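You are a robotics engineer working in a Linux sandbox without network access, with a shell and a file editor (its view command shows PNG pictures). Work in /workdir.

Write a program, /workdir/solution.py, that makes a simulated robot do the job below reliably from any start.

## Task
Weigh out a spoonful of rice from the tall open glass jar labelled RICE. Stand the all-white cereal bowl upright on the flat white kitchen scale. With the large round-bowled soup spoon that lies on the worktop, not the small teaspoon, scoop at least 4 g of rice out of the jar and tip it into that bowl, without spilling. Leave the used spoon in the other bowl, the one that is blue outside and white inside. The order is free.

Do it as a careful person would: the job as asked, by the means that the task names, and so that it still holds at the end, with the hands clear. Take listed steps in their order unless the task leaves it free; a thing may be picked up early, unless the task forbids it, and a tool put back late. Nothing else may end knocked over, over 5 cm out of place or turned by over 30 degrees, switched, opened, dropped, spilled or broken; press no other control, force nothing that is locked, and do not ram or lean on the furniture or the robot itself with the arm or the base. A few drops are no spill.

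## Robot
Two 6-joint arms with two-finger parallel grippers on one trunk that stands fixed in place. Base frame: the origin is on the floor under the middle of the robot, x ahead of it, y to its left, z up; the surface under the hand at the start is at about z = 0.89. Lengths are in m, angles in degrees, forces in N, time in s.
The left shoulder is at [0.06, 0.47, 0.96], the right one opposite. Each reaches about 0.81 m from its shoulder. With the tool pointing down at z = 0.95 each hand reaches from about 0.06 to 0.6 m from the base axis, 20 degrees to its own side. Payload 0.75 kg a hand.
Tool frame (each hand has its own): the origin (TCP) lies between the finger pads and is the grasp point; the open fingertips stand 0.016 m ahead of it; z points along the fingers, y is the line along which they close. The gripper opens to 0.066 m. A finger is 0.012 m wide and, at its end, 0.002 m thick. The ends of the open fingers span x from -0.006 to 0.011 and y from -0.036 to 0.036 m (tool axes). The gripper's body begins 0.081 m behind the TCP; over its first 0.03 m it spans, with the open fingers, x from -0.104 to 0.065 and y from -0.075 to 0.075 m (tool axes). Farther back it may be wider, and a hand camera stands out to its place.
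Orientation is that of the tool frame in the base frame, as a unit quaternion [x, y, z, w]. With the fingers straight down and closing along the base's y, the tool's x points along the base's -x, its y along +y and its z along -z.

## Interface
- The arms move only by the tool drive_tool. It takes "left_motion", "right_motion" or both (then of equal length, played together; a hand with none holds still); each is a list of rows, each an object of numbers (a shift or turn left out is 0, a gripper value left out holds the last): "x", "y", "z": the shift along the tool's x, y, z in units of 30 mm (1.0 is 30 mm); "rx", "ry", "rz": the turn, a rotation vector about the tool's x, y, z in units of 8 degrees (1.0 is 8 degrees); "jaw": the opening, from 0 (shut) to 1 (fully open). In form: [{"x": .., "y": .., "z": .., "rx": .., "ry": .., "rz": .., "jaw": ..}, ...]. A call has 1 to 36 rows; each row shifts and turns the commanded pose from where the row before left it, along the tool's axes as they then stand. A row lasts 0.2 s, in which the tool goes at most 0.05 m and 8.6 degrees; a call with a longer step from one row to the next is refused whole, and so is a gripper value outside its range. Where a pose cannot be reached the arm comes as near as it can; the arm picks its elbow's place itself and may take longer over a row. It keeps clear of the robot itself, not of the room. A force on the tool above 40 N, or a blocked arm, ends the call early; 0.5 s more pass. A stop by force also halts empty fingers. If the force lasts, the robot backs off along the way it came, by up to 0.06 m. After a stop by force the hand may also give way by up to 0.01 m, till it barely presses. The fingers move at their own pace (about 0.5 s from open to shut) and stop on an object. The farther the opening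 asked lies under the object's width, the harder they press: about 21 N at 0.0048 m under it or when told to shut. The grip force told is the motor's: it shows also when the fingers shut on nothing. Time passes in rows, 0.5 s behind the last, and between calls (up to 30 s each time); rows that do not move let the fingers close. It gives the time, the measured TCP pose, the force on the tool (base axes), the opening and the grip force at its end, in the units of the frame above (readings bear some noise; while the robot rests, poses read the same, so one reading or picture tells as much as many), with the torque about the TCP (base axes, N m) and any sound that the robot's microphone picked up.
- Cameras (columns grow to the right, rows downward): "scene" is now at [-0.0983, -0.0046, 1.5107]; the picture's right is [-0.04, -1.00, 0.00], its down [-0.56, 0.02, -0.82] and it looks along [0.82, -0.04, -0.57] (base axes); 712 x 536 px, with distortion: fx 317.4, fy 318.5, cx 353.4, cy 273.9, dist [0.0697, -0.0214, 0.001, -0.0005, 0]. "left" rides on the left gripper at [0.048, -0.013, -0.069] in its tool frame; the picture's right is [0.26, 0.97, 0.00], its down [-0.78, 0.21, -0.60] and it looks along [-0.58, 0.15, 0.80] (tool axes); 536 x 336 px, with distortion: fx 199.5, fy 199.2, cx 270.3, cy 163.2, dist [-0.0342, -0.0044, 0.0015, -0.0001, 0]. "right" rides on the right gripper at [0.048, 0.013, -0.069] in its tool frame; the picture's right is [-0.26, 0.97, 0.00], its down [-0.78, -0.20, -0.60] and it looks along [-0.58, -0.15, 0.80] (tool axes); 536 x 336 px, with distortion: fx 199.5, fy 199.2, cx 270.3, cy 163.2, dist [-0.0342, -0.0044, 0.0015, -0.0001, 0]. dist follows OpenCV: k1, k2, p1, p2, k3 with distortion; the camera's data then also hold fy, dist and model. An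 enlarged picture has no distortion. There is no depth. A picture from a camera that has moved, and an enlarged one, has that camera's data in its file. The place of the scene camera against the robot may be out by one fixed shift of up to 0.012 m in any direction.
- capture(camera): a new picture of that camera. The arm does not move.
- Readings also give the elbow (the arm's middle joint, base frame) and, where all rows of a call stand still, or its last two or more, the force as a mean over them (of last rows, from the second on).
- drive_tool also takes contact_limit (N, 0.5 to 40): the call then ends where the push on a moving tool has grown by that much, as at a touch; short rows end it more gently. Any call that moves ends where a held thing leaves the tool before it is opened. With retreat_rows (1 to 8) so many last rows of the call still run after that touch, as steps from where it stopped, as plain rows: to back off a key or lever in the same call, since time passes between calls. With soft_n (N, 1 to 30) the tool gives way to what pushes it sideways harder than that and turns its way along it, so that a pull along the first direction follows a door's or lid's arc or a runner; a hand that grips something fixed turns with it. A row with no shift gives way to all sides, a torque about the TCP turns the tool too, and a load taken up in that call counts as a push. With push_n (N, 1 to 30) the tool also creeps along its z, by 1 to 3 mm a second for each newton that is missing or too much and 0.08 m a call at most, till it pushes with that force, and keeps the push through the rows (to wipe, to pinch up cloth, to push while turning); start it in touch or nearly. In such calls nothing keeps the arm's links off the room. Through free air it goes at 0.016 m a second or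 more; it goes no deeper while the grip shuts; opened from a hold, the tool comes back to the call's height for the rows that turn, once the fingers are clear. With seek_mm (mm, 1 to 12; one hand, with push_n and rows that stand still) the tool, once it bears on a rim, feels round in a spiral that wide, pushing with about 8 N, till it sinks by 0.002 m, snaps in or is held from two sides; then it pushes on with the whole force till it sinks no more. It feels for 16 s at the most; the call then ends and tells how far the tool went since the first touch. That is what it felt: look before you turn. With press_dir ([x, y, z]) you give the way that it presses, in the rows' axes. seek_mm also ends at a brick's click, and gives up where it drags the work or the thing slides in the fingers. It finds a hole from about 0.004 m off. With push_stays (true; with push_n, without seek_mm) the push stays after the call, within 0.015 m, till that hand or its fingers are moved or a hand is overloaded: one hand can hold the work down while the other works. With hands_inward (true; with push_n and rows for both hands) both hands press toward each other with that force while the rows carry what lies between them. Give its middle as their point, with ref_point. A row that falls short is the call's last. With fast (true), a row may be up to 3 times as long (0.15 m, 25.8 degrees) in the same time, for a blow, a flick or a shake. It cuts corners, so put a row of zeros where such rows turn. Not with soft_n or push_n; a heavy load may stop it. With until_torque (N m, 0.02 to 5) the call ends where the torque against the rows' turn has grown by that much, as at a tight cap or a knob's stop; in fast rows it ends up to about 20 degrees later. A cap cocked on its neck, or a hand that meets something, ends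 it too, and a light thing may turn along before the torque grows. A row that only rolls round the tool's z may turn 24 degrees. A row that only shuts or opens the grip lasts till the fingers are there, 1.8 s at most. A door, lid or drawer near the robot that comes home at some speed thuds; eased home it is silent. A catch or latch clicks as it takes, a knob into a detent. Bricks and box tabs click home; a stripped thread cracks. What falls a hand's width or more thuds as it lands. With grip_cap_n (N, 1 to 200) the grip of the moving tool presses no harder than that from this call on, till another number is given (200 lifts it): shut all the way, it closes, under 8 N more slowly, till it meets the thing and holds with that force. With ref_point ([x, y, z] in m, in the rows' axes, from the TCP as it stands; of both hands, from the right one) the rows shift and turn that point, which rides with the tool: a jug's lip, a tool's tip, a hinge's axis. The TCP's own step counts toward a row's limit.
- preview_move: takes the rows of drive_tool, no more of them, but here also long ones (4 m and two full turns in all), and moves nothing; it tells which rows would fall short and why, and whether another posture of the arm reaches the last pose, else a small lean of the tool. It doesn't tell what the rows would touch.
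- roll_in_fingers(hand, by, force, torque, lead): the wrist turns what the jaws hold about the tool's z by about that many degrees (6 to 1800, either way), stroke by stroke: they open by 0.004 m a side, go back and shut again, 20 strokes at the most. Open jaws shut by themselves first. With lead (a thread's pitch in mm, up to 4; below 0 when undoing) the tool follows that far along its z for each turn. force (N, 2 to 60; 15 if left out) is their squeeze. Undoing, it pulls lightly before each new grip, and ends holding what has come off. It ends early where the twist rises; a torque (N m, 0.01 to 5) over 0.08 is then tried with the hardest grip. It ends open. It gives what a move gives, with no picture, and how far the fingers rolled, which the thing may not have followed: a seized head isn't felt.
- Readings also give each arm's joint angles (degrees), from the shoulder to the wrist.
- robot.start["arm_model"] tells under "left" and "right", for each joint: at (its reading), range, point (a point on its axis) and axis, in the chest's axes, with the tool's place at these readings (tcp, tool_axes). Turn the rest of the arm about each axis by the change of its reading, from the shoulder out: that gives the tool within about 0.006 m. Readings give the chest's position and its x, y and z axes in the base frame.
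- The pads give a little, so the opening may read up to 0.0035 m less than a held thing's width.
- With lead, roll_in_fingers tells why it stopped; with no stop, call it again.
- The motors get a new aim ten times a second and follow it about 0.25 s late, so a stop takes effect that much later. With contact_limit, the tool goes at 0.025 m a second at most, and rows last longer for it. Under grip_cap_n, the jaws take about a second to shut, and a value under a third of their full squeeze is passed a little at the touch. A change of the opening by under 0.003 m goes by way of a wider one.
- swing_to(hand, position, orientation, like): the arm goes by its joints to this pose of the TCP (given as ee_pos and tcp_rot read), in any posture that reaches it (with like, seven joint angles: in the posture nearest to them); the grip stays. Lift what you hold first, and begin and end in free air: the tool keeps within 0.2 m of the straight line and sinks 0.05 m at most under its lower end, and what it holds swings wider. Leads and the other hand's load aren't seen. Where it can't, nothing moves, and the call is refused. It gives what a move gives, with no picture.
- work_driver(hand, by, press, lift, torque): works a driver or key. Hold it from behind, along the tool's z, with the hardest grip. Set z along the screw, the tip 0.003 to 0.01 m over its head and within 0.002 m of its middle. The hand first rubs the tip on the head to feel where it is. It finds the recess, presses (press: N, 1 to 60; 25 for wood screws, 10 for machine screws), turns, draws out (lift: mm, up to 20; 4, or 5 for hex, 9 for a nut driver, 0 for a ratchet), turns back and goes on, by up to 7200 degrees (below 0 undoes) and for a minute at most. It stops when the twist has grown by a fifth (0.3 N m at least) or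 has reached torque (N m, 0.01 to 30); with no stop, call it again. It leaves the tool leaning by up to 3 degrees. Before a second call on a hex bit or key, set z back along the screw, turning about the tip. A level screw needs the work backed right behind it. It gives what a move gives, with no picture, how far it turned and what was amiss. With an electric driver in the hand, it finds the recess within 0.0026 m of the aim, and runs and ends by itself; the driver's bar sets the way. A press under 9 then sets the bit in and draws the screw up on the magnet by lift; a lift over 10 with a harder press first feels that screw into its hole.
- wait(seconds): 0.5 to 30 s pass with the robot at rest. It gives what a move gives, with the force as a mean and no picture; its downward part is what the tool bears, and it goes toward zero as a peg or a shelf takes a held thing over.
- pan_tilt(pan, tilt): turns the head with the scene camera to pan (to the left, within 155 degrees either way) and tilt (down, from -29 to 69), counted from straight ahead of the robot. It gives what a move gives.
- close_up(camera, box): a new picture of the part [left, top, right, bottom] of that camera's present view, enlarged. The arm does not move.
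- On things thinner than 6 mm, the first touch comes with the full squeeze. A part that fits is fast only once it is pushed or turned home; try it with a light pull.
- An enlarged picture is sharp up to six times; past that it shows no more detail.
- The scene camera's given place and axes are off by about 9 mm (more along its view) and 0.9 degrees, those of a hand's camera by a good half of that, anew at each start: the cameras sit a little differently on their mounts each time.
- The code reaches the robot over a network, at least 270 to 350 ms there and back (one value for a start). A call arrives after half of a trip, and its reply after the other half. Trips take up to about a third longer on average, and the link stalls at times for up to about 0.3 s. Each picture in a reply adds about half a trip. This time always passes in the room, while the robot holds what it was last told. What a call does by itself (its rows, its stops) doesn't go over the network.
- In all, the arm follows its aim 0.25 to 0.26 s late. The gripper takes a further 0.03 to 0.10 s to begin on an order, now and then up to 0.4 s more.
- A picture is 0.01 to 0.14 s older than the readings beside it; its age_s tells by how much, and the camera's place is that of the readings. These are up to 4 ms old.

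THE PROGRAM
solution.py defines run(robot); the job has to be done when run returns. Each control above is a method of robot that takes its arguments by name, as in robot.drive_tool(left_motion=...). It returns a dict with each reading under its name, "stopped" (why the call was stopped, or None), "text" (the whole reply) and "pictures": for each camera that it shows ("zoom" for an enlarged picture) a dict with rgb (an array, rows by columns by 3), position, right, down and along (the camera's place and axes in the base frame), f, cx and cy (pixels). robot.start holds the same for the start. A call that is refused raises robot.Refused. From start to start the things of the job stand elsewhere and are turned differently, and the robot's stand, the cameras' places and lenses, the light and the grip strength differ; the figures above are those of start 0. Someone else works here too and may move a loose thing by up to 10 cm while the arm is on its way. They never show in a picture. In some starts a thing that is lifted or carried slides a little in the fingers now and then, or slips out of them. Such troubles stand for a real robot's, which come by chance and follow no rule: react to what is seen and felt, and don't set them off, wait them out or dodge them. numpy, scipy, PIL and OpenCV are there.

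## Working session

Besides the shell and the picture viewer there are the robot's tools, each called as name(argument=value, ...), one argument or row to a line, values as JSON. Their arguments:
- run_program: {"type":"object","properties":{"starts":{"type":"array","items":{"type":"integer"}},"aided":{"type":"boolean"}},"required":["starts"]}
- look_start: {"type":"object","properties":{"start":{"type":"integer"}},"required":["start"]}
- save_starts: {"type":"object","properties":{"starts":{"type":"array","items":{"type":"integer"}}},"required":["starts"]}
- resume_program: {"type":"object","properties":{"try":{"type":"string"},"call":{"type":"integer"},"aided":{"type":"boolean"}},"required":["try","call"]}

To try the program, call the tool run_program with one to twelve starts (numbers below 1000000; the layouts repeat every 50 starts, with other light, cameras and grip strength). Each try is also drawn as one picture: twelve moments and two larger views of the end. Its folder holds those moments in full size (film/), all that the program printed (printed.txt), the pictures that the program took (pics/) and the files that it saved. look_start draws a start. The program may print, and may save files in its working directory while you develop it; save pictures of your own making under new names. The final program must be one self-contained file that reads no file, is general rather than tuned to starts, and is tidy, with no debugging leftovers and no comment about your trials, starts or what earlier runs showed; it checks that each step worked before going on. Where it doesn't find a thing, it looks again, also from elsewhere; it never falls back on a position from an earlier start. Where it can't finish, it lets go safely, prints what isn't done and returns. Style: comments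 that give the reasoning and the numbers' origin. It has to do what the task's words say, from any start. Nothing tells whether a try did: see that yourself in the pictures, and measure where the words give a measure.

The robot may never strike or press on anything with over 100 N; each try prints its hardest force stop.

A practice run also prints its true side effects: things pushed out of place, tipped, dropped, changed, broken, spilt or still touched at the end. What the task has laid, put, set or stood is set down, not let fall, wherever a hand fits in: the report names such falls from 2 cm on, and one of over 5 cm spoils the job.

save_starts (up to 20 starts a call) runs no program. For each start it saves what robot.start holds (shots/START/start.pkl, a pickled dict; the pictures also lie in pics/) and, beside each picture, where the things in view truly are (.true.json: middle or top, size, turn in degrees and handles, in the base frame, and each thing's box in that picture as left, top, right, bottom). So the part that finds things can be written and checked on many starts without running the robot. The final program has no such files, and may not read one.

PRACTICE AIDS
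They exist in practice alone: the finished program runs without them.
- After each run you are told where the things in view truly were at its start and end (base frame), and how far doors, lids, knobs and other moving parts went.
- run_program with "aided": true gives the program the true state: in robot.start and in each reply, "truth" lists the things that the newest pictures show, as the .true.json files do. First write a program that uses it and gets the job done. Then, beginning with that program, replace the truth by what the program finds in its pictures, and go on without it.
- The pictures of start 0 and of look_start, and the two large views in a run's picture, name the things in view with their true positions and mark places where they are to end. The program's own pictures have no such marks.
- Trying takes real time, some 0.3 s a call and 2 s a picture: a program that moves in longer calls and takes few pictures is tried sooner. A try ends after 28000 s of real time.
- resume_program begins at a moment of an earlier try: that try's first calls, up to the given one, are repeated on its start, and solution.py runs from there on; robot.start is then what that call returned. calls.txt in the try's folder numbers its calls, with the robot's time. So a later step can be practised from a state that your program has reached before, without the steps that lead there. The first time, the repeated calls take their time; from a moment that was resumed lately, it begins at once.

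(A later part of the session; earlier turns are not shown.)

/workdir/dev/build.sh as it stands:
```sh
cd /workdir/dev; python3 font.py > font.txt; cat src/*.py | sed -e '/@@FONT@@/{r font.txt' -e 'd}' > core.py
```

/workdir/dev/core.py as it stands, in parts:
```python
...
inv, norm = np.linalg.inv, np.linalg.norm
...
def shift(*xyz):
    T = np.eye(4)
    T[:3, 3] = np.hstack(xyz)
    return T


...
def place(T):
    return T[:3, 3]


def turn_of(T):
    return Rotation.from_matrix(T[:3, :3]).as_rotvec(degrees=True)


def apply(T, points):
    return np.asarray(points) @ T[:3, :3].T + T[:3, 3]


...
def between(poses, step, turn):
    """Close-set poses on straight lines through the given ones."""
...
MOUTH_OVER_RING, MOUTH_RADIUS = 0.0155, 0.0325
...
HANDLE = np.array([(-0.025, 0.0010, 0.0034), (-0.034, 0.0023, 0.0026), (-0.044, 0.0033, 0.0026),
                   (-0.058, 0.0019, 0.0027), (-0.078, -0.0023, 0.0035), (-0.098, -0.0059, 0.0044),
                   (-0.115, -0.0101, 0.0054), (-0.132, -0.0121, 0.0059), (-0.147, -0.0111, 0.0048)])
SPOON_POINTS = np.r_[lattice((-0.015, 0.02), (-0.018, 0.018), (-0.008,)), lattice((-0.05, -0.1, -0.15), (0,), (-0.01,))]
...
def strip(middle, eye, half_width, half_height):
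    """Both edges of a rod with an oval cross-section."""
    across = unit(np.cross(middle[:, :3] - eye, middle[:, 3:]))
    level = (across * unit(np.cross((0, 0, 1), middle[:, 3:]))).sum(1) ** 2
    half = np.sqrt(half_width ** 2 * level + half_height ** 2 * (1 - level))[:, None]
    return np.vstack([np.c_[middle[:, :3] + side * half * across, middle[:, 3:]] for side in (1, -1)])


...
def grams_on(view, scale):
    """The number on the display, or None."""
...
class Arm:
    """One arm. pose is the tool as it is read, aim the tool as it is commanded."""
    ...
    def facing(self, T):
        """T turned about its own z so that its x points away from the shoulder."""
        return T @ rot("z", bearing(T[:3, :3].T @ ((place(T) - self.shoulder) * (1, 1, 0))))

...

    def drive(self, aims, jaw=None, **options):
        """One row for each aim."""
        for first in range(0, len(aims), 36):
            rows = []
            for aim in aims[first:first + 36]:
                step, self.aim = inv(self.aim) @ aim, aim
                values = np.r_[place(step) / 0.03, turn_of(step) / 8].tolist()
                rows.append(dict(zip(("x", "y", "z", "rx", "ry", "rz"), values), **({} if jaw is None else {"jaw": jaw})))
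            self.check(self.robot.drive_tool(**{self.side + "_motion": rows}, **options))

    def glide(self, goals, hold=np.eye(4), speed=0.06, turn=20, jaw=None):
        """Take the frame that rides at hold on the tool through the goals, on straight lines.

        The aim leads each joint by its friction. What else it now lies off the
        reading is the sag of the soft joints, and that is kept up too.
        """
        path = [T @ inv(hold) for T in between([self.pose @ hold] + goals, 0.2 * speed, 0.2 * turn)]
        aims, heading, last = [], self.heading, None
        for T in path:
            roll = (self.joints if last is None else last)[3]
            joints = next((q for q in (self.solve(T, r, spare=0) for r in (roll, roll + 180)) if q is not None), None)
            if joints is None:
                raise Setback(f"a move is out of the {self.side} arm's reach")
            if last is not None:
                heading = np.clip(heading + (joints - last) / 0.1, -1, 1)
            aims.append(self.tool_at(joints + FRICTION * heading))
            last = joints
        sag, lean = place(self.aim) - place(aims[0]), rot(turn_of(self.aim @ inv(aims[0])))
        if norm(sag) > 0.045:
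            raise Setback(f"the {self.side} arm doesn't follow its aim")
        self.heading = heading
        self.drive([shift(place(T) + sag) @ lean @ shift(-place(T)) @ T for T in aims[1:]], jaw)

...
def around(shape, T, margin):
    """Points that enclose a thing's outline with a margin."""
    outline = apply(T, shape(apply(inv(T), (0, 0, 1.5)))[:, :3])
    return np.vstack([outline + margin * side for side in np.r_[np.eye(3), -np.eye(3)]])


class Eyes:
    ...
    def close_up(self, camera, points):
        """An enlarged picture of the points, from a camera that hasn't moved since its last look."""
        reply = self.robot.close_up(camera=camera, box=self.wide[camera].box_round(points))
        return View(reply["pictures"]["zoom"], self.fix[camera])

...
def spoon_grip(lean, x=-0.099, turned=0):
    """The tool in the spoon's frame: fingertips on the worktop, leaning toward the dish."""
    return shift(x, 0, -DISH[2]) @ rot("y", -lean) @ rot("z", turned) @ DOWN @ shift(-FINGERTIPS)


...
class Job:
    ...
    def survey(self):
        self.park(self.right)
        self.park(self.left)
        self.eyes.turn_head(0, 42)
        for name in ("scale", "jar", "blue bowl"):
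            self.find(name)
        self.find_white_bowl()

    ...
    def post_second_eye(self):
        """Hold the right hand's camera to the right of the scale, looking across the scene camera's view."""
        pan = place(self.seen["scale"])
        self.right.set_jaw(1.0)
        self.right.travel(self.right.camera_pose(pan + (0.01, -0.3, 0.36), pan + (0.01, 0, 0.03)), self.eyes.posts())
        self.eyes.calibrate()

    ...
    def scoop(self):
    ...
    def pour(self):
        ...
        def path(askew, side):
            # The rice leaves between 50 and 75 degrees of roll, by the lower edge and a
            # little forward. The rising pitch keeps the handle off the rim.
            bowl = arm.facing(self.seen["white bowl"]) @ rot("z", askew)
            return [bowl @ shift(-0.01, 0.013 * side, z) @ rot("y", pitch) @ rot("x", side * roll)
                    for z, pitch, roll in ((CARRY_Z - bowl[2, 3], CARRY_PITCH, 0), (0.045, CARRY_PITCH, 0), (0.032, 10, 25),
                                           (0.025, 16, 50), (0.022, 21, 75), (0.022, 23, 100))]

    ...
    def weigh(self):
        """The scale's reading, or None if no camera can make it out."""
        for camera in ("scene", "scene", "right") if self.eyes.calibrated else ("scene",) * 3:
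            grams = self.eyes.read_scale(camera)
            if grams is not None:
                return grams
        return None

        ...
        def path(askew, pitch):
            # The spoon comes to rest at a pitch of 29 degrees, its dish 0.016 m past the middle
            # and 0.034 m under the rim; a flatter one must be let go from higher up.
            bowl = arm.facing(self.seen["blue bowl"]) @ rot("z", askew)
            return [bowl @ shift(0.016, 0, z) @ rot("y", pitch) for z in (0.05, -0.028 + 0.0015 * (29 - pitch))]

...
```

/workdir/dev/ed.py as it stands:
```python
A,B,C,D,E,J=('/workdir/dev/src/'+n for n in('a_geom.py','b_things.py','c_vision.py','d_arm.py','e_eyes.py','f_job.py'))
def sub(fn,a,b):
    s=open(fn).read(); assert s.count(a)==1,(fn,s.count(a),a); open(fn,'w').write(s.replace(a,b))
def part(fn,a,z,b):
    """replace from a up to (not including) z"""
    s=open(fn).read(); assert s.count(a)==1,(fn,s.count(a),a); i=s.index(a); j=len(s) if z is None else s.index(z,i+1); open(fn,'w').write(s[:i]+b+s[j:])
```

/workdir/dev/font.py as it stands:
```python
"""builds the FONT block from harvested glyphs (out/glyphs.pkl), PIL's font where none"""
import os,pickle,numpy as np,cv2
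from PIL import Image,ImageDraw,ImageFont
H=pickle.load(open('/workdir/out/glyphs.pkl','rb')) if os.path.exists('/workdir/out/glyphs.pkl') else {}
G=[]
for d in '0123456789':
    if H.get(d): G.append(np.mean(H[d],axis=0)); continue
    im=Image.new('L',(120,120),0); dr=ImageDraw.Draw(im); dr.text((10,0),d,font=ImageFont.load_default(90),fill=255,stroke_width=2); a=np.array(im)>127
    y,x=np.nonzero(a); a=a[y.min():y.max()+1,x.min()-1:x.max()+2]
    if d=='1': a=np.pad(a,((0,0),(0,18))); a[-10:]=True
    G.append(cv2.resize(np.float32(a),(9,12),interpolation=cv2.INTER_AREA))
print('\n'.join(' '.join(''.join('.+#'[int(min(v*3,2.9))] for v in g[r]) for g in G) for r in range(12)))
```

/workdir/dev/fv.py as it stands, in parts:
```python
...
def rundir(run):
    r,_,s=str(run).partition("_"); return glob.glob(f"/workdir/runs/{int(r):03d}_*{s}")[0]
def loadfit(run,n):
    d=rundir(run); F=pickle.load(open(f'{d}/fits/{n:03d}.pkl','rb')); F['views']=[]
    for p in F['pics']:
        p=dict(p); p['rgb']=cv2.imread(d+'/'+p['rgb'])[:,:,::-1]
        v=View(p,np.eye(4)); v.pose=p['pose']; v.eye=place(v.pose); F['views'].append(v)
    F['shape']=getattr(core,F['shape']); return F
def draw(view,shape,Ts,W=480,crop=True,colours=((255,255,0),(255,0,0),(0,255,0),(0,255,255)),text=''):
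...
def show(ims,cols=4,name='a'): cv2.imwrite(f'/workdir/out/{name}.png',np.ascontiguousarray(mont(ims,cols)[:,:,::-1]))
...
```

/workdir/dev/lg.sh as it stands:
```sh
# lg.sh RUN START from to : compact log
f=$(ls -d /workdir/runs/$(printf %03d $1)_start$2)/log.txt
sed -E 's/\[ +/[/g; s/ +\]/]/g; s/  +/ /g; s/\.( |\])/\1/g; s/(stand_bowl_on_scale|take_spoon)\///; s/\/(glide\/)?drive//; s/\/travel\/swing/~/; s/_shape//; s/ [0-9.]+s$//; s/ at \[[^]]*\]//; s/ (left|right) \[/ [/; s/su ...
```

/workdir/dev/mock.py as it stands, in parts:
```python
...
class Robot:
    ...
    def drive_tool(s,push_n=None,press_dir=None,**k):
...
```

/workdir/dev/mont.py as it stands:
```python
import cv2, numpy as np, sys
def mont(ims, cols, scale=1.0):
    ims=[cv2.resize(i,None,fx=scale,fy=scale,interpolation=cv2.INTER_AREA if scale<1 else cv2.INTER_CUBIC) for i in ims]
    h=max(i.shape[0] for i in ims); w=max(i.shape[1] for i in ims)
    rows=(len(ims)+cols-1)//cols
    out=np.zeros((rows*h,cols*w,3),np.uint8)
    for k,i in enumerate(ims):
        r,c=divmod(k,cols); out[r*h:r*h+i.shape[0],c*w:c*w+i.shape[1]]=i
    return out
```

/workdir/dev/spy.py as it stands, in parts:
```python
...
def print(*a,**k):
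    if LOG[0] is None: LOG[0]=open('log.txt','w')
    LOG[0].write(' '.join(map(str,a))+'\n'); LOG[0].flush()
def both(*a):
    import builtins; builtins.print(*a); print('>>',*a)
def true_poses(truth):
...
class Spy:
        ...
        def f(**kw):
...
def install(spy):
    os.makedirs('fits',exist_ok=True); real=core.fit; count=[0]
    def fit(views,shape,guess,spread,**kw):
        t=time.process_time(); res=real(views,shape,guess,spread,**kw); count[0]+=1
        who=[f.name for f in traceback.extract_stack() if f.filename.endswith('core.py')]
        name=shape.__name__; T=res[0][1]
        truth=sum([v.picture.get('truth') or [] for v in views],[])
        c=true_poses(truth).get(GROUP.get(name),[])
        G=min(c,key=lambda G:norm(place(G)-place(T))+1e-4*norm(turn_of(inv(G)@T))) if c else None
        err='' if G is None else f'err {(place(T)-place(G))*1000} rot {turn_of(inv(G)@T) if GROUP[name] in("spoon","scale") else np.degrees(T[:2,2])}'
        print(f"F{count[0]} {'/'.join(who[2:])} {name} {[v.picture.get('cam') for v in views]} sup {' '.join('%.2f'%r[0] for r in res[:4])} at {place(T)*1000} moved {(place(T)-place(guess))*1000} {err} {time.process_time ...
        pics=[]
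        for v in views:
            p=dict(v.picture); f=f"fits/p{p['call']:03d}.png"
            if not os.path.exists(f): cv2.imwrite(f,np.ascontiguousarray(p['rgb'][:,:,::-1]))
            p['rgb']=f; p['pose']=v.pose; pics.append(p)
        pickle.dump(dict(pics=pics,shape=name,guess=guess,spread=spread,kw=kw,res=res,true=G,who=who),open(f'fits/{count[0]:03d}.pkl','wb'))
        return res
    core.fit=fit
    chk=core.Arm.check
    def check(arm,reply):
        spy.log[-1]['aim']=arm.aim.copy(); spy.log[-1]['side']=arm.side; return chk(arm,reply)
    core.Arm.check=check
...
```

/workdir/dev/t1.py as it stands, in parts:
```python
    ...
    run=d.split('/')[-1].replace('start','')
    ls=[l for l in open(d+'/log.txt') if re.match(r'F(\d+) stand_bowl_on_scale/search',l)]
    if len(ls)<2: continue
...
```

run_program(
  starts=[103,105,106,110],
  aided=true,
)

```text
start 103: the program ran to its end; ended at 253 s after 125 calls; force stops 0; side effects: none; picture: runs/021_start103/film.png
truly, at the start (base frame, m): cereal bowl middle [0.562, -0.28, 0.921], turned -65.0 degrees; kitchen scale pan top [0.428, -0.02, 0.908], turned -90.0 degrees; soup spoon middle [0.48, 0.35, 0.899], turned -90.0 degrees; rice jar middle [0.369, 0.2, 0.969], turned -160.0 degrees; cereal bowl middle [0.611, 0.247, 0.921], turned -156.0 degrees; kitchen scale middle [0.41, -0.02, 0.899], turned -90.0 degrees; over-door hook middle [0.327, -0.778, 0.826], turned -90.0 degrees; kitchen scale tare button middle [0.324, -0.075, 0.909], slid to -0.0 (shut 0.0, open 0.002); tea towel loop middle [0.322, -0.778, 0.797], turned -90.0 degrees
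truly, at the end (base frame, m): cereal bowl middle [0.417, -0.016, 0.939], turned -33.0 degrees; kitchen scale pan top [0.428, -0.02, 0.908], turned -90.0 degrees; soup spoon middle [0.565, 0.255, 0.944], turned -11.0 degrees; rice jar middle [0.369, 0.2, 0.969], turned -160.0 degrees; cereal bowl middle [0.611, 0.247, 0.921], turned -156.0 degrees; over-door hook middle [0.327, -0.778, 0.826], turned -90.0 degrees; tea towel loop middle [0.322, -0.778, 0.797], turned -90.0 degrees
truly, parts that move: kitchen scale tare button slides from 0 (shut) to 2 (open) mm: -0 at the start, -0 to -0 on the way, -0 at the end; cutlery drawer slides from 0 (shut) to 420 (open) mm: 0 at the start, 0 to 0 on the way, 0 at the end; cloth drawer slides from 0 (shut) to 420 (open) mm: 0 at the start, 0 to 0 on the way, 0 at the end

start 105: the program ran to its end; ended at 311 s after 145 calls; force stops 0; side effects: none; picture: runs/021_start105/film.png
truly, at the start (base frame, m): cereal bowl middle [0.533, -0.367, 0.921], turned -118.0 degrees; kitchen scale pan top [0.428, -0.07, 0.908], turned -90.0 degrees; soup spoon middle [0.493, 0.301, 0.899], turned -22.0 degrees; rice jar middle [0.352, 0.153, 0.969], turned -107.0 degrees; cereal bowl middle [0.56, 0.17, 0.921], turned -90.0 degrees; kitchen scale tare button middle [0.324, -0.125, 0.909], slid to -0.0 (shut 0.0, open 0.002); kitchen scale middle [0.41, -0.07, 0.899], turned -90.0 degrees
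truly, at the end (base frame, m): cereal bowl middle [0.433, -0.08, 0.939], turned -84.0 degrees; soup spoon middle [0.52, 0.193, 0.944], turned -30.0 degrees; rice jar middle [0.352, 0.153, 0.969], turned -107.0 degrees; cereal bowl middle [0.561, 0.169, 0.921], turned -90.0 degrees; over-door hook middle [0.327, -0.828, 0.826], turned -90.0 degrees
truly, parts that move: kitchen scale tare button slides from 0 (shut) to 2 (open) mm: -0 at the start, -0 to -0 on the way, -0 at the end; cutlery drawer slides from 0 (shut) to 420 (open) mm: 0 at the start, 0 to 0 on the way, 0 at the end; cloth drawer slides from 0 (shut) to 420 (open) mm: 0 at the start, 0 to 0 on the way, 0 at the end

start 106: the program crashed; ended at 155 s after 81 calls; force stops 0; side effects: cutlery tray soup spoon8 is still touched; picture: runs/021_start106/film.png
truly, at the start (base frame, m): cereal bowl middle [0.547, -0.277, 0.921], turned 166.0 degrees; kitchen scale pan top [0.378, -0.02, 0.908], turned -90.0 degrees; soup spoon middle [0.395, 0.34, 0.899], turned -82.0 degrees; rice jar middle [0.356, 0.167, 0.969], turned 111.0 degrees; cereal bowl middle [0.577, 0.23, 0.921], turned -20.0 degrees; kitchen scale middle [0.36, -0.02, 0.899], turned -90.0 degrees; kitchen scale tare button middle [0.274, -0.075, 0.909], slid to -0.0 (shut 0.0, open 0.002); over-door hook middle [0.277, -0.778, 0.826], turned -90.0 degrees; tea towel loop middle [0.272, -0.778, 0.797], turned -90.0 degrees
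truly, at the end (base frame, m): cereal bowl middle [0.375, -0.025, 0.939], turned -171.0 degrees; kitchen scale pan top [0.378, -0.02, 0.908], turned -90.0 degrees; soup spoon middle [0.332, 0.044, 1.003], turned -35.0 degrees; rice jar middle [0.356, 0.167, 0.969], turned 111.0 degrees; cereal bowl middle [0.577, 0.23, 0.921], turned -20.0 degrees; kitchen scale middle [0.36, -0.02, 0.899], turned -90.0 degrees; kitchen scale tare button middle [0.274, -0.075, 0.909], slid to -0.0 (shut 0.0, open 0.002); cotton glove middle [0.735, -0.284, 1.342]; palm scrubber middle [0.736, -0.182, 1.36], turned -150.0 degrees; wooden spatula middle [0.745, -0.145, 1.285], turned -38.0 degrees; rubber glove middle [0.74, -0.399, 1.285]; palm scrubber middle [0.754, -0.213, 1.352], turned -150.0 degrees; rubber glove middle [0.762, -0.386, 1.285]; cotton glove middle [0.767, -0.28, 1.342]; wide turner middle [0.746, -0.094, 1.32], turned -38.0 degrees; narrow turner middle [0.744, -0.049, 1.327], turned -38.0 degrees
truly, parts that move: kitchen scale tare button slides from 0 (shut) to 2 (open) mm: -0 at the start, -0 to -0 on the way, -0 at the end; sesame mill head turns from 0 (shut) to 360 (open) degrees: -0 at the start, -0 to -0 on the way, -0 at the end; cutlery drawer slides from 0 (shut) to 420 (open) mm: 0 at the start, 0 to 0 on the way, 0 at the end; cloth drawer slides from 0 (shut) to 420 (open) mm: 0 at the start, 0 to 0 on the way, 0 at the end
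Traceback (most recent call last):
  File "solution.py", line 3, in run
    def run(robot): spy.run(robot)
                    ~~~~~~~^^^^^^^
  File "/workdir/dev/spy.py", line 71, in run
    try: (body or core.run)(spy)
         ~~~~~~~~~~~~~~~~~~^^^^^
  File "/workdir/dev/core.py", line 1255, in run
    if job.carry_on():
       ~~~~~~~~~~~~^^
  File "/workdir/dev/core.py", line 1212, in carry_on
    self.weigh_out_rice()
    ~~~~~~~~~~~~~~~~~~~^^
  File "/workdir/dev/core.py", line 1167, in weigh_out_rice
    self.pour()
    ~~~~~~~~~^^
  File "/workdir/dev/core.py", line 1152, in pour
    arm.glide([poses[-1]] * 4 + poses[::-1], self.hold, turn=35)
    ~~~~~~~~~^^^^^^^^^^^^^^^^^^^^^^^^^^^^^^^^^^^^^^^^^^^^^^^^^^^
  File "/workdir/dev/core.py", line 589, in glide
    self.drive([shift(place(T) + sag) @ lean @ shift(-place(T)) @ T for T in aims[1:]], jaw)
    ~~~~~~~~~~^^^^^^^^^^^^^^^^^^^^^^^^^^^^^^^^^^^^^^^^^^^^^^^^^^^^^^^^^^^^^^^^^^^^^^^^^^^^^^
  File "/workdir/dev/core.py", line 566, in drive
    self.check(self.robot.drive_tool(**{self.side + "_motion": rows}, **options))
               ~~~~~~~~~~~~~~~~~~~~~^^^^^^^^^^^^^^^^^^^^^^^^^^^^^^^^^^^^^^^^^^^^
  File "/workdir/dev/spy.py", line 32, in f
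    try: r=getattr(s.r,name)(**kw)
           ~~~~~~~~~~~~~~~~~^^^^^^
Refused: row 6 steps farther than a row can; nothing moved

start 110: the program ran to its end; ended at 299 s after 142 calls; force stops 0; side effects: none; picture: runs/021_start110/film.png
truly, at the start (base frame, m): cereal bowl middle [0.517, -0.272, 0.921], turned 78.0 degrees; kitchen scale pan top [0.428, 0.03, 0.908], turned -90.0 degrees; soup spoon middle [0.515, 0.401, 0.899], turned 176.0 degrees; rice jar middle [0.394, 0.181, 0.969], turned -85.0 degrees; cereal bowl middle [0.612, 0.24, 0.921], turned -87.0 degrees; kitchen scale tare button middle [0.324, -0.025, 0.909], slid to -0.0 (shut 0.0, open 0.002); kitchen scale middle [0.41, 0.03, 0.899], turned -90.0 degrees
truly, at the end (base frame, m): cereal bowl middle [0.431, 0.026, 0.939], turned 104.0 degrees; kitchen scale pan top [0.428, 0.03, 0.908], turned -90.0 degrees; soup spoon middle [0.567, 0.259, 0.944], turned -20.0 degrees; rice jar middle [0.394, 0.181, 0.969], turned -85.0 degrees; cereal bowl middle [0.612, 0.24, 0.921], turned -87.0 degrees; over-door hook middle [0.327, -0.728, 0.826], turned -90.0 degrees; tea towel loop middle [0.322, -0.728, 0.797], turned -90.0 degrees
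truly, parts that move: kitchen scale tare button slides from 0 (shut) to 2 (open) mm: -0 at the start, -0 to -0 on the way, -0 at the end; cutlery drawer slides from 0 (shut) to 420 (open) mm: 0 at the start, 0 to 0 on the way, 0 at the end; cloth drawer slides from 0 (shut) to 420 (open) mm: 0 at the start, 0 to 0 on the way, 0 at the end
```

```bash
cd /workdir/dev; cat ../runs/021*/printed.txt | grep -v '^ ' | head; sh lg.sh 21 105 | grep -v "survey/" | cut -c1-150 | tail -75
```

```text
Traceback (most recent call last):
Refused: row 6 steps farther than a row can; nothing moved
 [57] t=109 pinch_spoon [450 314 925] q[22 0 123 -4 23 6] F[-0.5 -0.7 -11] gap 8.9 
 [58] t=111 glide [450 314 959] q[22 -3 120 -3 30 5] F[-0.4 -0.5 -11] gap 8.9 
 [59] t=112 weigh_out_rice/scoop/carry~ [446 316 1019] q[22 -11 120 -3 30 5] F[12 -6.2 2.7] gap 8.9 
 [60] t=114 weigh_out_rice/scoop/carry~ [272 243 1164] q[47 -28 103 -0 71 0] F[2 -0.1 -9.1] gap 8.9 
 [61] t=115 weigh_out_rice/scoop/carry~ [290 224 1116] q[47 -20 103 -0 71 0] F[-6.7 7.9 -10] gap 8.9 
F26 weigh_out_rice/scoop/must_see_hold/see_hold/spoon_at ring ['scene', 'right'] 0.85 moved [0 -0.2 0] err [7.5 -4.6 0] rot [0 0]
F27 weigh_out_rice/scoop/must_see_hold/see_hold/spoon_at held_spoon ['scene', 'right'] 0.79 moved [14 -7.4 -3.9] err [8.1 -4.8 0.2] rot [-2.3 -1.1 -0.
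 [64] t=121 weigh_out_rice/scoop/reach [292 210 1155] q[44 2 70 8 110 6] F[-12 9.5 -13] gap 8.9 
F28 weigh_out_rice/scoop/see_hold/spoon_at ring ['scene', 'right'] 0.88 moved [-0 0.2 0] err [7.5 -4.4 0] rot [0 0]
F29 weigh_out_rice/scoop/see_hold/spoon_at held_spoon ['scene', 'right'] 0.80 moved [2.6 1.7 6.1] err [8 -4.7 -0.7] rot [-5.9 -1.4 -2.5]
 [67] t=125 weigh_out_rice/scoop/reach [290 206 1141] q[45 2 73 7 108 7] F[13 -11 12] gap 8.9 
 [68] t=126 weigh_out_rice/scoop/reach [286 210 1144] q[45 1 73 8 108 7] F[11 -12 8.8] gap 8.9 
 [69] t=129 weigh_out_rice/scoop [301 193 1113] q[45 12 65 7 116 9] F[-12 13 -13] gap 8.9 
F30 weigh_out_rice/scoop/see_hold/spoon_at ring ['scene', 'right'] 0.84 moved [-0.1 -0.1 0] err [7.4 -4.6 0] rot [0 0]
F31 weigh_out_rice/scoop/see_hold/spoon_at held_spoon ['scene', 'right'] 0.73 moved [0.2 -1 3.4] err [8 -4.1 -1] rot [-6 0.1 -0.2]
 [72] t=137 weigh_out_rice/scoop [278 224 1109] q[43 -19 103 10 75 -0] F[8.5 -9.9 7.2] gap 8.9 
 [73] t=139 weigh_out_rice/scoop [279 228 1126] q[42 -22 103 9 74 -0] F[1.4 -1.1 -8.2] gap 8.9 
 [74] t=144 weigh_out_rice/pour/carry [353 8.3 1122] q[57 23 50 2 81 16] F[-13 20 -14] gap 8.9 
F32 weigh_out_rice/pour/see_hold/spoon_at bowl ['scene', 'right'] 0.77 moved [-0.4 0.1 0] err [5.7 -3.5 0] rot [0 0]
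F33 weigh_out_rice/pour/see_hold/spoon_at held_spoon ['scene', 'right'] 0.65 moved [-0.9 -0.2 0.8] err [7.4 -5.2 -2.2] rot [4.2 -0.6 -1.1]
 [77] t=155 weigh_out_rice/pour [355 3.5 1030] q[76 40 54 -60 92 1] F[2.1 -0.1 2.7] gap 8.8 
 [78] t=157 weigh_out_rice/pour [357 4.5 1021] q[78 40 68 -80 88 -1] F[5 -22 -3] gap 8.8 
 [79] t=164 weigh_out_rice/pour [360 11 1134] q[56 24 45 2 84 16] F[-15 21 -16] gap 8.8 
 [80] t=166 weigh_out_rice/pour/park/carry~ [315 520 1171] q[-18 -30 100 9 87 1] F[9.6 2.2 8.4] gap 8.8 
F34 weigh_out_rice/weigh/read_scale display ['scene'] 0.96 moved [20 -7.1 -2.7] err [8.4 -4.1 -2.7] rot [0 0 -0.3]
 [83] t=170 weigh_out_rice/scoop/carry~ [277 228 1128] q[43 -21 102 9 75 0] F[1.1 -0.2 7.1] gap 8.8 
F35 weigh_out_rice/scoop/must_see_hold/see_hold/spoon_at ring ['scene', 'right'] 0.86 moved [0.2 -0.3 0] err [7.5 -4.8 0] rot [0 0]
F36 weigh_out_rice/scoop/must_see_hold/see_hold/spoon_at held_spoon ['scene', 'right'] 0.81 moved [-0.5 -0.2 -0.9] err [8.2 -5.2 -0.1] rot [5.4 -2 -3.
 [86] t=176 weigh_out_rice/scoop/reach [288 207 1153] q[46 2 69 6 110 10] F[-9.5 11 -14] gap 8.8 
F37 weigh_out_rice/scoop/see_hold/spoon_at ring ['scene', 'right'] 0.87 moved [-0.1 -0.1 0] err [7.4 -5 0] rot [0 0]
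F38 weigh_out_rice/scoop/see_hold/spoon_at held_spoon ['scene', 'right'] 0.81 moved [3.8 0.4 6.2] err [9 -4.3 -0.6] rot [-4.6 -1.8 -2.5]
 [89] t=179 weigh_out_rice/scoop/reach [289 206 1142] q[45 2 72 8 109 8] F[12 -12 11] gap 8.8 
 [90] t=180 weigh_out_rice/scoop/reach [289 209 1144] q[45 2 72 7 109 8] F[13 -12 11] gap 8.8 
 [91] t=183 weigh_out_rice/scoop [297 195 1112] q[45 10 69 7 114 9] F[-11 13 -13] gap 8.8 
F39 weigh_out_rice/scoop/see_hold/spoon_at ring ['scene', 'right'] 0.82 moved [0 0 0] err [7.5 -5 0] rot [0 0]
F40 weigh_out_rice/scoop/see_hold/spoon_at held_spoon ['scene', 'right'] 0.71 moved [-0.4 2 2] err [8.5 -3 -0.2] rot [-3.3 -0 0.2]
 [94] t=192 weigh_out_rice/scoop [278 222 1111] q[45 -18 102 6 76 5] F[9.9 -7.6 7.6] gap 8.8 
 [95] t=194 weigh_out_rice/scoop [272 219 1128] q[45 -21 102 8 75 6] F[2.5 -3.1 -2] gap 8.8 
 [96] t=198 weigh_out_rice/pour/carry [355 7.2 1124] q[58 25 46 -0 84 20] F[-13 21 -16] gap 8.8 
F41 weigh_out_rice/pour/see_hold/spoon_at bowl ['scene', 'right'] 0.78 moved [0.2 0.1 0] err [5.9 -3.4 0] rot [0 0]
F42 weigh_out_rice/pour/see_hold/spoon_at held_spoon ['scene', 'right'] 0.59 moved [0.4 -1.7 1.4] err [7.9 -5.6 -2.1] rot [-3.7 -0.8 -1.7]
 [99] t=209 weigh_out_rice/pour [354 4.7 1029] q[76 40 55 -60 92 2] F[1.2 -6.5 5.4] gap 8.8 
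 [100] t=211 weigh_out_rice/pour [356 3.1 1024] q[78 40 68 -79 89 -1] F[5.1 -21 -1.4] gap 8.8 
 [101] t=218 weigh_out_rice/pour [359 13 1133] q[56 24 45 3 85 16] F[-14 21 -16] gap 8.8 
 [102] t=220 weigh_out_rice/pour/park/carry~ [314 520 1170] q[-18 -30 100 9 88 2] F[10 2.5 8.8] gap 8.8 
F43 weigh_out_rice/weigh/read_scale display ['scene'] 0.95 moved [20 -7.4 -3.4] err [8.9 -4.4 -3.4] rot [0 0 -0.4]
 [105] t=225 weigh_out_rice/scoop/carry~ [277 229 1128] q[42 -21 102 9 76 1] F[0.3 0.5 7.1] gap 8.8 
F44 weigh_out_rice/scoop/must_see_hold/see_hold/spoon_at ring ['scene', 'right'] 0.88 moved [0 0.3 0] err [7.5 -4.6 0] rot [0 0]
F45 weigh_out_rice/scoop/must_see_hold/see_hold/spoon_at held_spoon ['scene', 'right'] 0.81 moved [-0.4 1.7 -1.9] err [8.4 -5.1 -1] rot [4.2 -0.8 -2.1
 [108] t=230 weigh_out_rice/scoop/reach [289 208 1152] q[46 2 70 6 110 9] F[-11 11 -13] gap 8.8 
F46 weigh_out_rice/scoop/see_hold/spoon_at ring ['scene', 'right'] 0.90 moved [-0 -0.2 0] err [7.5 -4.9 0] rot [0 0]
F47 weigh_out_rice/scoop/see_hold/spoon_at held_spoon ['scene', 'right'] 0.81 moved [3.3 0.9 5.4] err [8.3 -4.7 -0.5] rot [-4.7 -1.6 -3]
 [111] t=234 weigh_out_rice/scoop/reach [289 206 1142] q[45 2 72 7 108 8] F[11 -14 11] gap 8.8 
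 [112] t=235 weigh_out_rice/scoop/reach [288 210 1144] q[45 1 73 6 108 8] F[13 -11 11] gap 8.8 
 [113] t=238 weigh_out_rice/scoop [299 191 1114] q[46 12 66 7 116 10] F[-12 13 -13] gap 8.8 
F48 weigh_out_rice/scoop/see_hold/spoon_at ring ['scene', 'right'] 0.85 moved [0.1 0.1 0] err [7.5 -4.8 0] rot [0 0]
F49 weigh_out_rice/scoop/see_hold/spoon_at held_spoon ['scene', 'right'] 0.71 moved [0.6 -0.2 4.2] err [8.7 -5.1 0.1] rot [4.5 -2 -0.9]
 [116] t=246 weigh_out_rice/scoop [278 224 1110] q[44 -19 103 7 75 3] F[8.7 -8.5 8.4] gap 8.8 
 [117] t=248 weigh_out_rice/scoop [274 222 1128] q[45 -22 103 7 73 4] F[3.1 -0.8 -6.4] gap 8.8 
 [118] t=253 weigh_out_rice/pour/carry [356 8.7 1123] q[57 24 47 0 83 18] F[-12 23 -15] gap 8.8 
F50 weigh_out_rice/pour/see_hold/spoon_at bowl ['scene', 'right'] 0.77 moved [0.2 0.2 0] err [6.1 -3.3 0] rot [0 0]
F51 weigh_out_rice/pour/see_hold/spoon_at held_spoon ['scene', 'right'] 0.61 moved [0.4 -2.8 1.4] err [8.3 -7 -1.4] rot [-4.1 -1.9 -2.4]
 [121] t=264 weigh_out_rice/pour [352 4.3 1030] q[76 40 55 -61 92 4] F[2.2 -3.3 5.8] gap 8.8 
 [122] t=266 weigh_out_rice/pour [355 4.5 1023] q[79 40 68 -80 89 1] F[4.4 -20 -2.1] gap 8.8 
 [123] t=273 weigh_out_rice/pour [358 11 1134] q[56 26 43 2 86 18] F[-13 23 -17] gap 9.0 
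 [124] t=275 weigh_out_rice/pour/park/carry~ [314 518 1172] q[-16 -30 99 7 88 4] F[10 1.1 7.5] gap 9.1 
F52 weigh_out_rice/weigh/read_scale display ['scene'] 0.95 moved [20 -7.6 -3.1] err [8.7 -4.6 -3.1] rot [0 0 -0.5]
 [127] t=280 lay_spoon_in_blue_bowl/carry~ [492 201 1059] q[29 33 42 6 103 8] F[-25 14 -14] gap 9.1 
F53 lay_spoon_in_blue_bowl/must_see_hold/see_hold/spoon_at bowl ['scene', 'right'] 0.75 moved [0.1 0 0] err [6.3 -5.1 0] rot [0 0]
F54 lay_spoon_in_blue_bowl/must_see_hold/see_hold/spoon_at held_spoon ['scene', 'right'] 0.82 moved [-3.1 -1.8 3] err [7 -6.1 -1.8] rot [-5.5 -0.4 -1.
 [130] t=286 lay_spoon_in_blue_bowl [494 207 973] q[28 28 67 7 81 3] F[19 -11 6.5] gap 9.1 
 [131] t=287 lay_spoon_in_blue_bowl/reach [495 206 981] q[29 28 66 6 82 3] F[-1.1 0.5 -9.8] gap 9.1 
 [132] t=289 lay_spoon_in_blue_bowl/release/set_jaw [495 205 983] q[29 28 65 6 82 3] F[-1.3 1.6 -7.2] gap 26 
 [133] t=291 lay_spoon_in_blue_bowl/rise [493 207 1071] q[29 28 49 6 97 4] F[-21 11 -13] gap 26 
F63 spoon_is_in_blue_bowl/sees_spoon_near spoon ['scene'] 0.73 moved [-18 -2 3.6] err [-31 -9.8 9] rot [-10 4.2 0.9]
```

View /workdir/runs/021_start110/film.png

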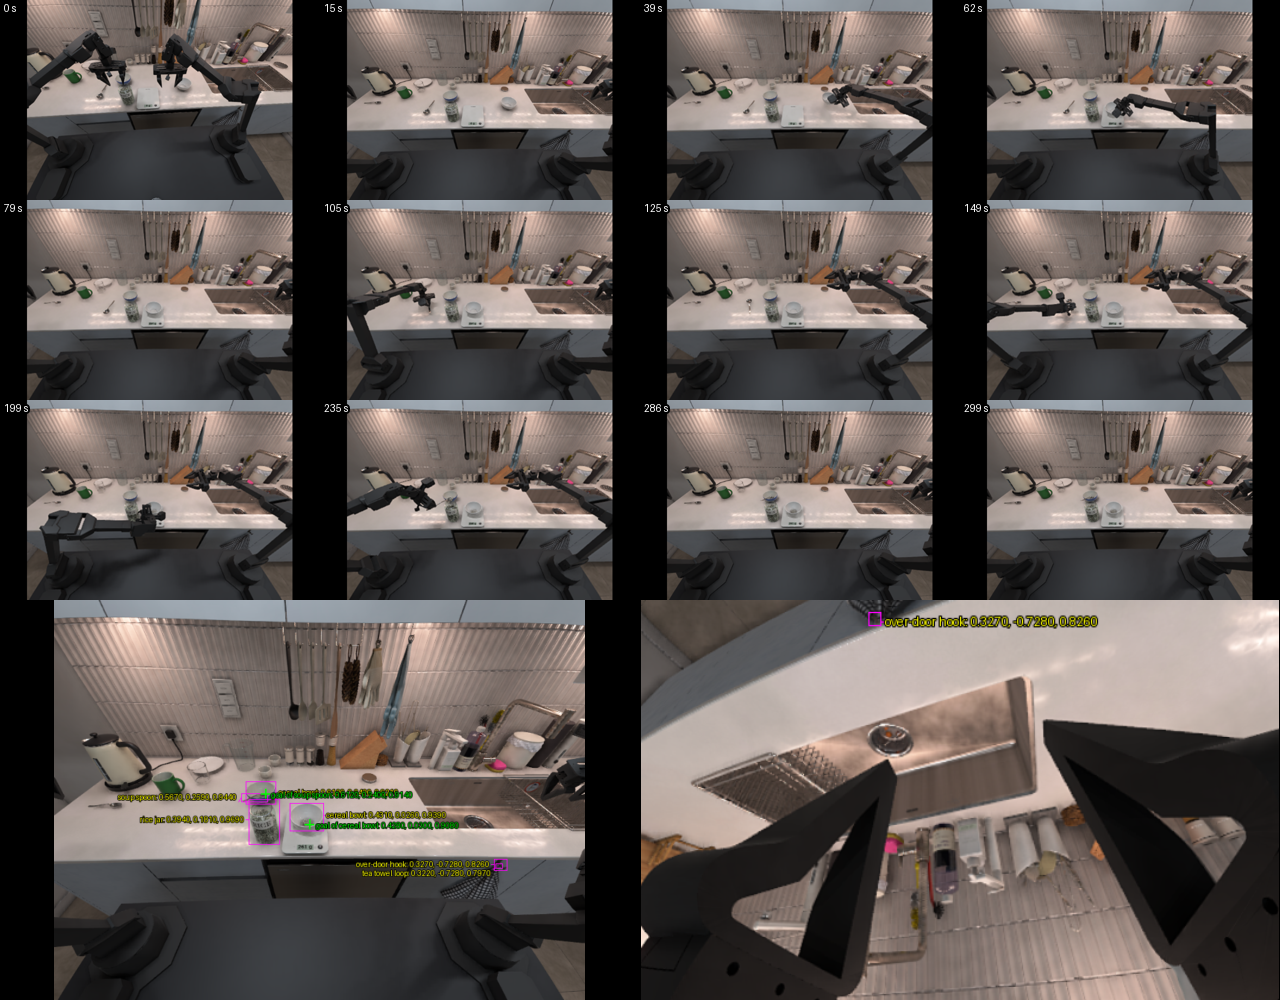

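```bash
cd /workdir/dev; cat > gr.py <<'E'
from fv import *
import re,sys
for d in sorted(glob.glob(f'/workdir/runs/{int(sys.argv[1]):03d}_start*')):
    run=d.split('/')[-1].replace('start',''); out=[]
    for l in open(d+'/log.txt'):
        m=re.match(r'F(\d+) \S*read_scale',l)
        if m: F=loadfit(run,int(m[1])); out.append(grams_on(F['views'][0],F['res'][0][1]))
    print(run,out)
E
python3 gr.py 21; python3 - <<'E'
import re
from fv import *
ims=[]
for run in ('21_105','21_103','21_110','21_106'):
    for l in open(rundir(run)+'/log.txt'):
        m=re.match(r'F(\d+) \S*(scoop/see_hold|pour/see_hold)/spoon_at held',l)
        if m:
            F=loadfit(run,int(m[1]))
            if m[2][0]=='p' or F['spread'][0]<.015: ims.append(draw(F['views'][1],F['shape'],[F['res'][0][1]],300,colours=(),text=run+' '+m[1]))
show(ims,4)
E
```

```text
021_103 [254, 258, 260]
021_105 [254, 257, 258, 259]
021_106 [254]
021_110 [254, 258, 261]
```

View /workdir/out/a.png

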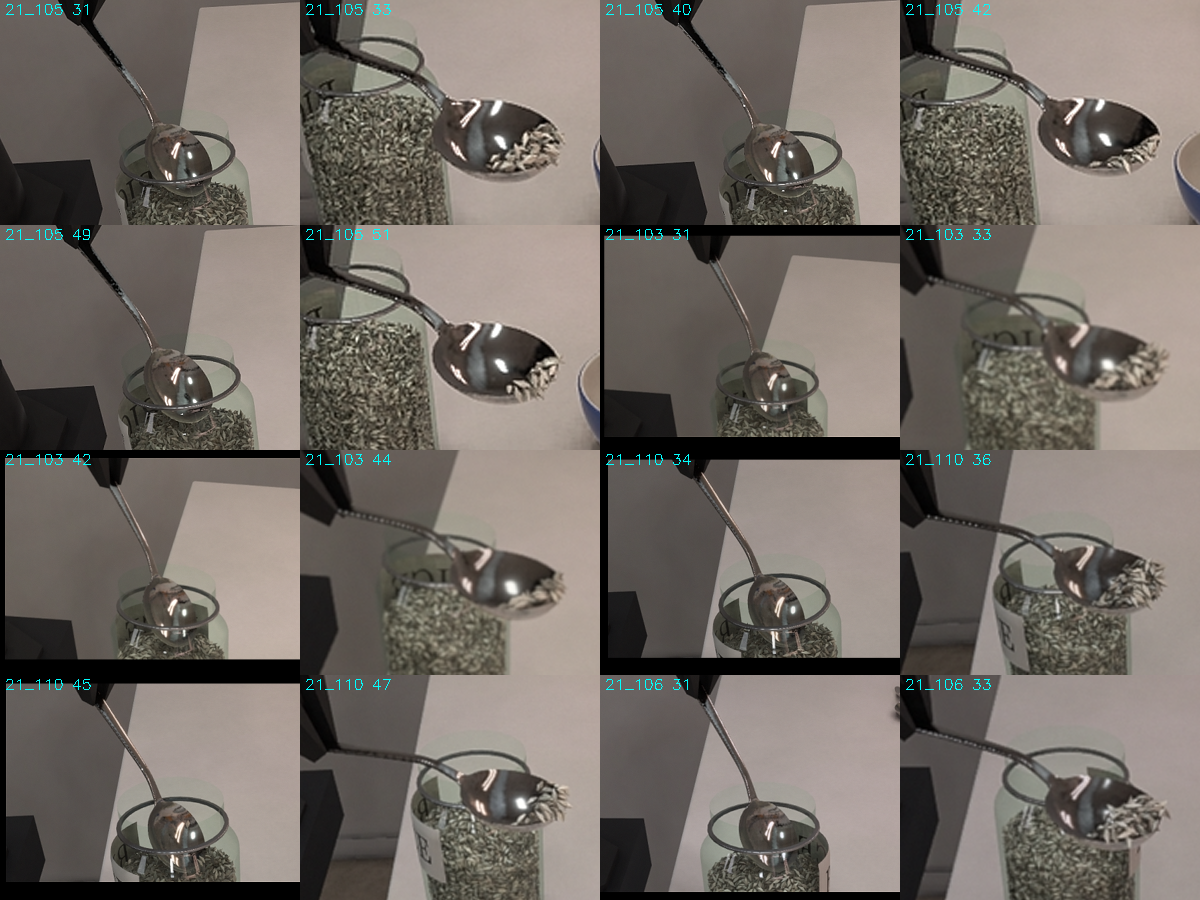

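```bash
cd /workdir/dev; python3 - <<'E'
from ed import *
part(D,'    def drive(self, aims','    def glide(','''    def drive(self, aims, jaw=None, **options):
        """One row for each aim, or more where that step is too long for one."""
        aims = between([self.aim] + aims, 0.04, 8)[1:]
        for first in range(0, len(aims), 36):
            rows = []
            for aim in aims[first:first + 36]:
                step, self.aim = inv(self.aim) @ aim, aim
                values = np.r_[place(step) / 0.03, turn_of(step) / 8].tolist()
                rows.append(dict(zip(("x", "y", "z", "rx", "ry", "rz"), values), **({} if jaw is None else {"jaw": jaw})))
            self.check(self.robot.drive_tool(**{self.side + "_motion": rows}, **options))

''')
sub('/workdir/dev/spy.py',"    chk=core.Arm.check\n","""    gr=core.grams_on
    def grams_on(*a):
        g=gr(*a); both('grams',g); return g
    core.grams_on=grams_on
    chk=core.Arm.check
""")
E
sh build.sh; grep -n "scoop" ../runs/021_start106/log.txt | head -12 | cut -c1-170;  sed -n 60,72p ../runs/021_start106/calls.txt | cut -c1-120; cat tp.py; ls; grep -h '"rice jar"' -A12 ../shots/0/pics/000_scene.true.json | tr -d ' \n' | cut -c1-400
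```

```text
55:  [60] t=110 weigh_out_rice/scoop/carry/travel/swing left [ 343.3  376.  1109.3] q[ -10.  -30.  123.   49.   70. -116.] F[10.6  0.1  2.4] gap 8.9  
56:  [61] t=113 weigh_out_rice/scoop/carry/travel/swing left [ 259.8  267.9 1160.8] q[ 46. -41. 117.  -0.  58.   0.] F[  2.8   0.4 -10. ] gap 8.9  
57:  [62] t=114 weigh_out_rice/scoop/carry/travel/swing left [ 278.6  248.2 1116. ] q[ 46. -32. 116.  -0.  58.   0.] F[-4.7  7.1 -9.5] gap 8.9  
58:F26 weigh_out_rice/scoop/must_see_hold/see_hold/spoon_at ring_shape ['scene', 'right'] sup 0.90 at [ 352.5  171.4 1032.5] moved [ 0.1 -0.3  0. ] err [-3.5  4.4  0. ] r
59:F27 weigh_out_rice/scoop/must_see_hold/see_hold/spoon_at held_spoon_shape ['scene', 'right'] sup 0.83 0.83 0.83 0.81 at [ 346.   175.9 1088.7] moved [-5.2  1.1 -8.2] e
60:  [65] t=118 weigh_out_rice/scoop/reach/glide/drive left [ 292.5  222.6 1149.2] q[50. -9. 84. -6. 95.  6.] F[ -7.7  11.2 -13.2] gap 8.9  
61:F28 weigh_out_rice/scoop/see_hold/spoon_at ring_shape ['scene', 'right'] sup 0.86 at [ 352.4  171.7 1032.5] moved [-0.1  0.3  0. ] err [-3.6  4.7  0. ] rot [0. 0.] 0.3
62:F29 weigh_out_rice/scoop/see_hold/spoon_at held_spoon_shape ['scene', 'right'] sup 0.83 0.83 0.81 0.73 at [ 348.9  171.8 1078.4] moved [-1.7 -0.8 -2.7] err [-2.7  4.6 
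63:  [68] t=122 weigh_out_rice/scoop/reach/glide/drive left [ 296.3  226.9 1141.6] q[ 48. -11.  87.  -3.  91.   2.] F[  8.8 -12.3  10.8] gap 8.9  
64:  [69] t=123 weigh_out_rice/scoop/reach/glide/drive left [ 296.8  232.4 1143.3] q[ 48. -12.  88.  -4.  90.   2.] F[ 12.1 -10.6  11.9] gap 8.9  
65:  [70] t=124 weigh_out_rice/scoop/reach/glide/drive left [ 291.7  228.6 1144.8] q[ 48. -12.  88.  -4.  90.   2.] F[ -6.6   8.7 -12.2] gap 8.9  
66:  [71] t=127 weigh_out_rice/scoop/glide/drive left [ 318.4  209.5 1115.5] q[ 47.   5.  73.  -3. 106.   0.] F[-13.1  12.3 -13.7] gap 8.9  
60 110.2 s swing_to
61 112.7 s swing_to
62 113.9 s swing_to
63 114.2 s close_up
64 114.8 s close_up
65 118.3 s drive_tool
66 118.6 s close_up
67 119.2 s close_up
68 121.7 s drive_tool
69 122.8 s drive_tool
70 123.8 s drive_tool
71 126.7 s drive_tool
72 127.0 s close_up
import numpy as np
def spoon_angles(t):
    c=np.array(t['centre']); h=np.array(t['handles'][0]); d=c-h
    ph=np.degrees(np.arctan2(-d[2],np.hypot(d[0],d[1])))
    ext=t['foot_top_z'][1]-t['foot_top_z'][0]
    P,R=np.meshgrid(np.radians(np.arange(-40,90,.25)),np.radians(np.arange(0,90,.25)))
    ct=np.cos(P)*np.cos(R)
    e=((.177*abs(np.sin(P))+.045*np.sin(R)*np.cos(P)+.018*ct-ext)/.0005)**2+((np.degrees(np.arccos(ct))-t['tilt'])/.3)**2+((np.degrees(P)-ph)/1.0)**2
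    i=np.unravel_index(e.argmin(),e.shape); return round(np.degrees(P[i]),1),round(np.degrees(R[i]),1)
__pycache__
build.sh
core.py
d1.py
d2.py
d3.py
d4.py
d5.py
e1.py
ed.py
f2.py
feas.py
font.py
font.txt
fr.py
fv.py
gr.py
lg.sh
lib.py
mo.py
mock.py
mont.py
pics.py
s1.py
s2.py
sp.py
spy.py
src
t1.py
t2.py
t3.py
t4.py
t5.py
t6.py
tp.py
vis.py
{"time_s":0.0,"things":[{"name":"cerealbowl","centre":[0.524,-0.337,0.921],"size":[0.13,0.128,0.062],"yaw":4.0,"tilt":0,"foot_top_z":[0.89,0.952],"box":[449,295,502,337]},{"name":"kitchenscalepan","top":[0.428,-0.17,0.908],"size":[0.146,0.14],"yaw":-90.0},{"name":"soupspoon","centre":[0.484,0.216,0.899],"size":[0.177,0.045,0.018],"yaw":-29.0,"tilt":0,"foot_top_z":[0.89,0.908],"handles":[[0.462,0.2
```

```bash
cd /workdir/dev; cat > exp.py <<'E'
import spy,core,fcntl,json,os
from core import *
from spy import both,true_poses
def pop():
    with open('/workdir/dev/queue','r+') as f:
        fcntl.flock(f,fcntl.LOCK_EX); ls=f.read().strip().split('\n'); f.seek(0); f.truncate(); f.write('\n'.join(ls[1:])); return ls[0]
def where(job,robot,tag):
    jar=job.seen['jar']; v=job.eyes.close_up('right',np.r_[around(ring_shape,jar,.04),place(jar)+[(0,0,.06),(0,0,-.06)]])
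    cv2.imwrite(f'stage_{robot.n:03d}.png',v.rgb[:,:,::-1])
    t=true_poses(v.picture['truth'])
    if not t['spoon']: both(tag,'no truth'); return
    J=job.left.facing(t['jar'][0])@shift(0,0,MOUTH_OVER_RING); S=inv(J)@t['spoon'][0]
    h=apply(S,np.c_[np.linspace(-.025,-.11,60),np.zeros(60),np.interp(np.linspace(.025,.11,60),-HANDLE[:,0],HANDLE[:,1])-.0012])
    k=np.hypot(np.hypot(h[:,0],h[:,1])-MOUTH_RADIUS,h[:,2]).min()
    tip=apply(S,(.024,0,0))
    both(tag,'true f,y,d',(place(S)*(1,1,-1)*1000).round(1),'pitch %.0f'%np.degrees(-np.arcsin(S[2,0])),'handle room %.1f'%(k*1000),'tip r %.1f d %.1f'%(np.hypot(*tip[:2])*1000,-tip[2]*1000),'jar',place(t['jar'][0])[:2]*1000)
def body(robot):
    code=pop(); both('variant',code); env=dict(lean=46,staged=False,n=1); exec(code,core.__dict__,env)
    job=Job(robot); grip=spoon_grip(env['lean']); a=job.left
    a.load=apply(inv(grip),SPOON_POINTS); a.held_gap=a.gap; job.hold=inv(grip)
    job.survey(); job.empty=job.weigh(); job.post_second_eye()
    if env['staged']:
        g=a.glide
        def glide(goals,*x,**k):
            if k.get('speed')!=.025: return g(goals,*x,**k)
            where(job,robot,'start'); J=a.facing(job.seen['jar'])
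            for T,p in zip(goals,job.dbg):
                g([T],*x,**k); where(job,robot,'plan %.1f %.1f %.0f'%(p[0]*1000,p[1]*1000,p[2]))
        a.glide=glide
        sp=core.scoop_path
        def scoop_path(*s): r=sp(*s); job.dbg=r[1]; return r
        core.scoop_path=scoop_path
    for i in range(env['n']):
        job.scoop(); job.pour(); job.weigh()
def run(robot): spy.run(robot,body)
E
cat > /workdir/solution.py <<'E'
import sys; sys.path.insert(0,'/workdir/dev')
import exp
def run(robot): exp.run(robot)
E
echo "staged=True" > queue
```

```text
(no output)
```

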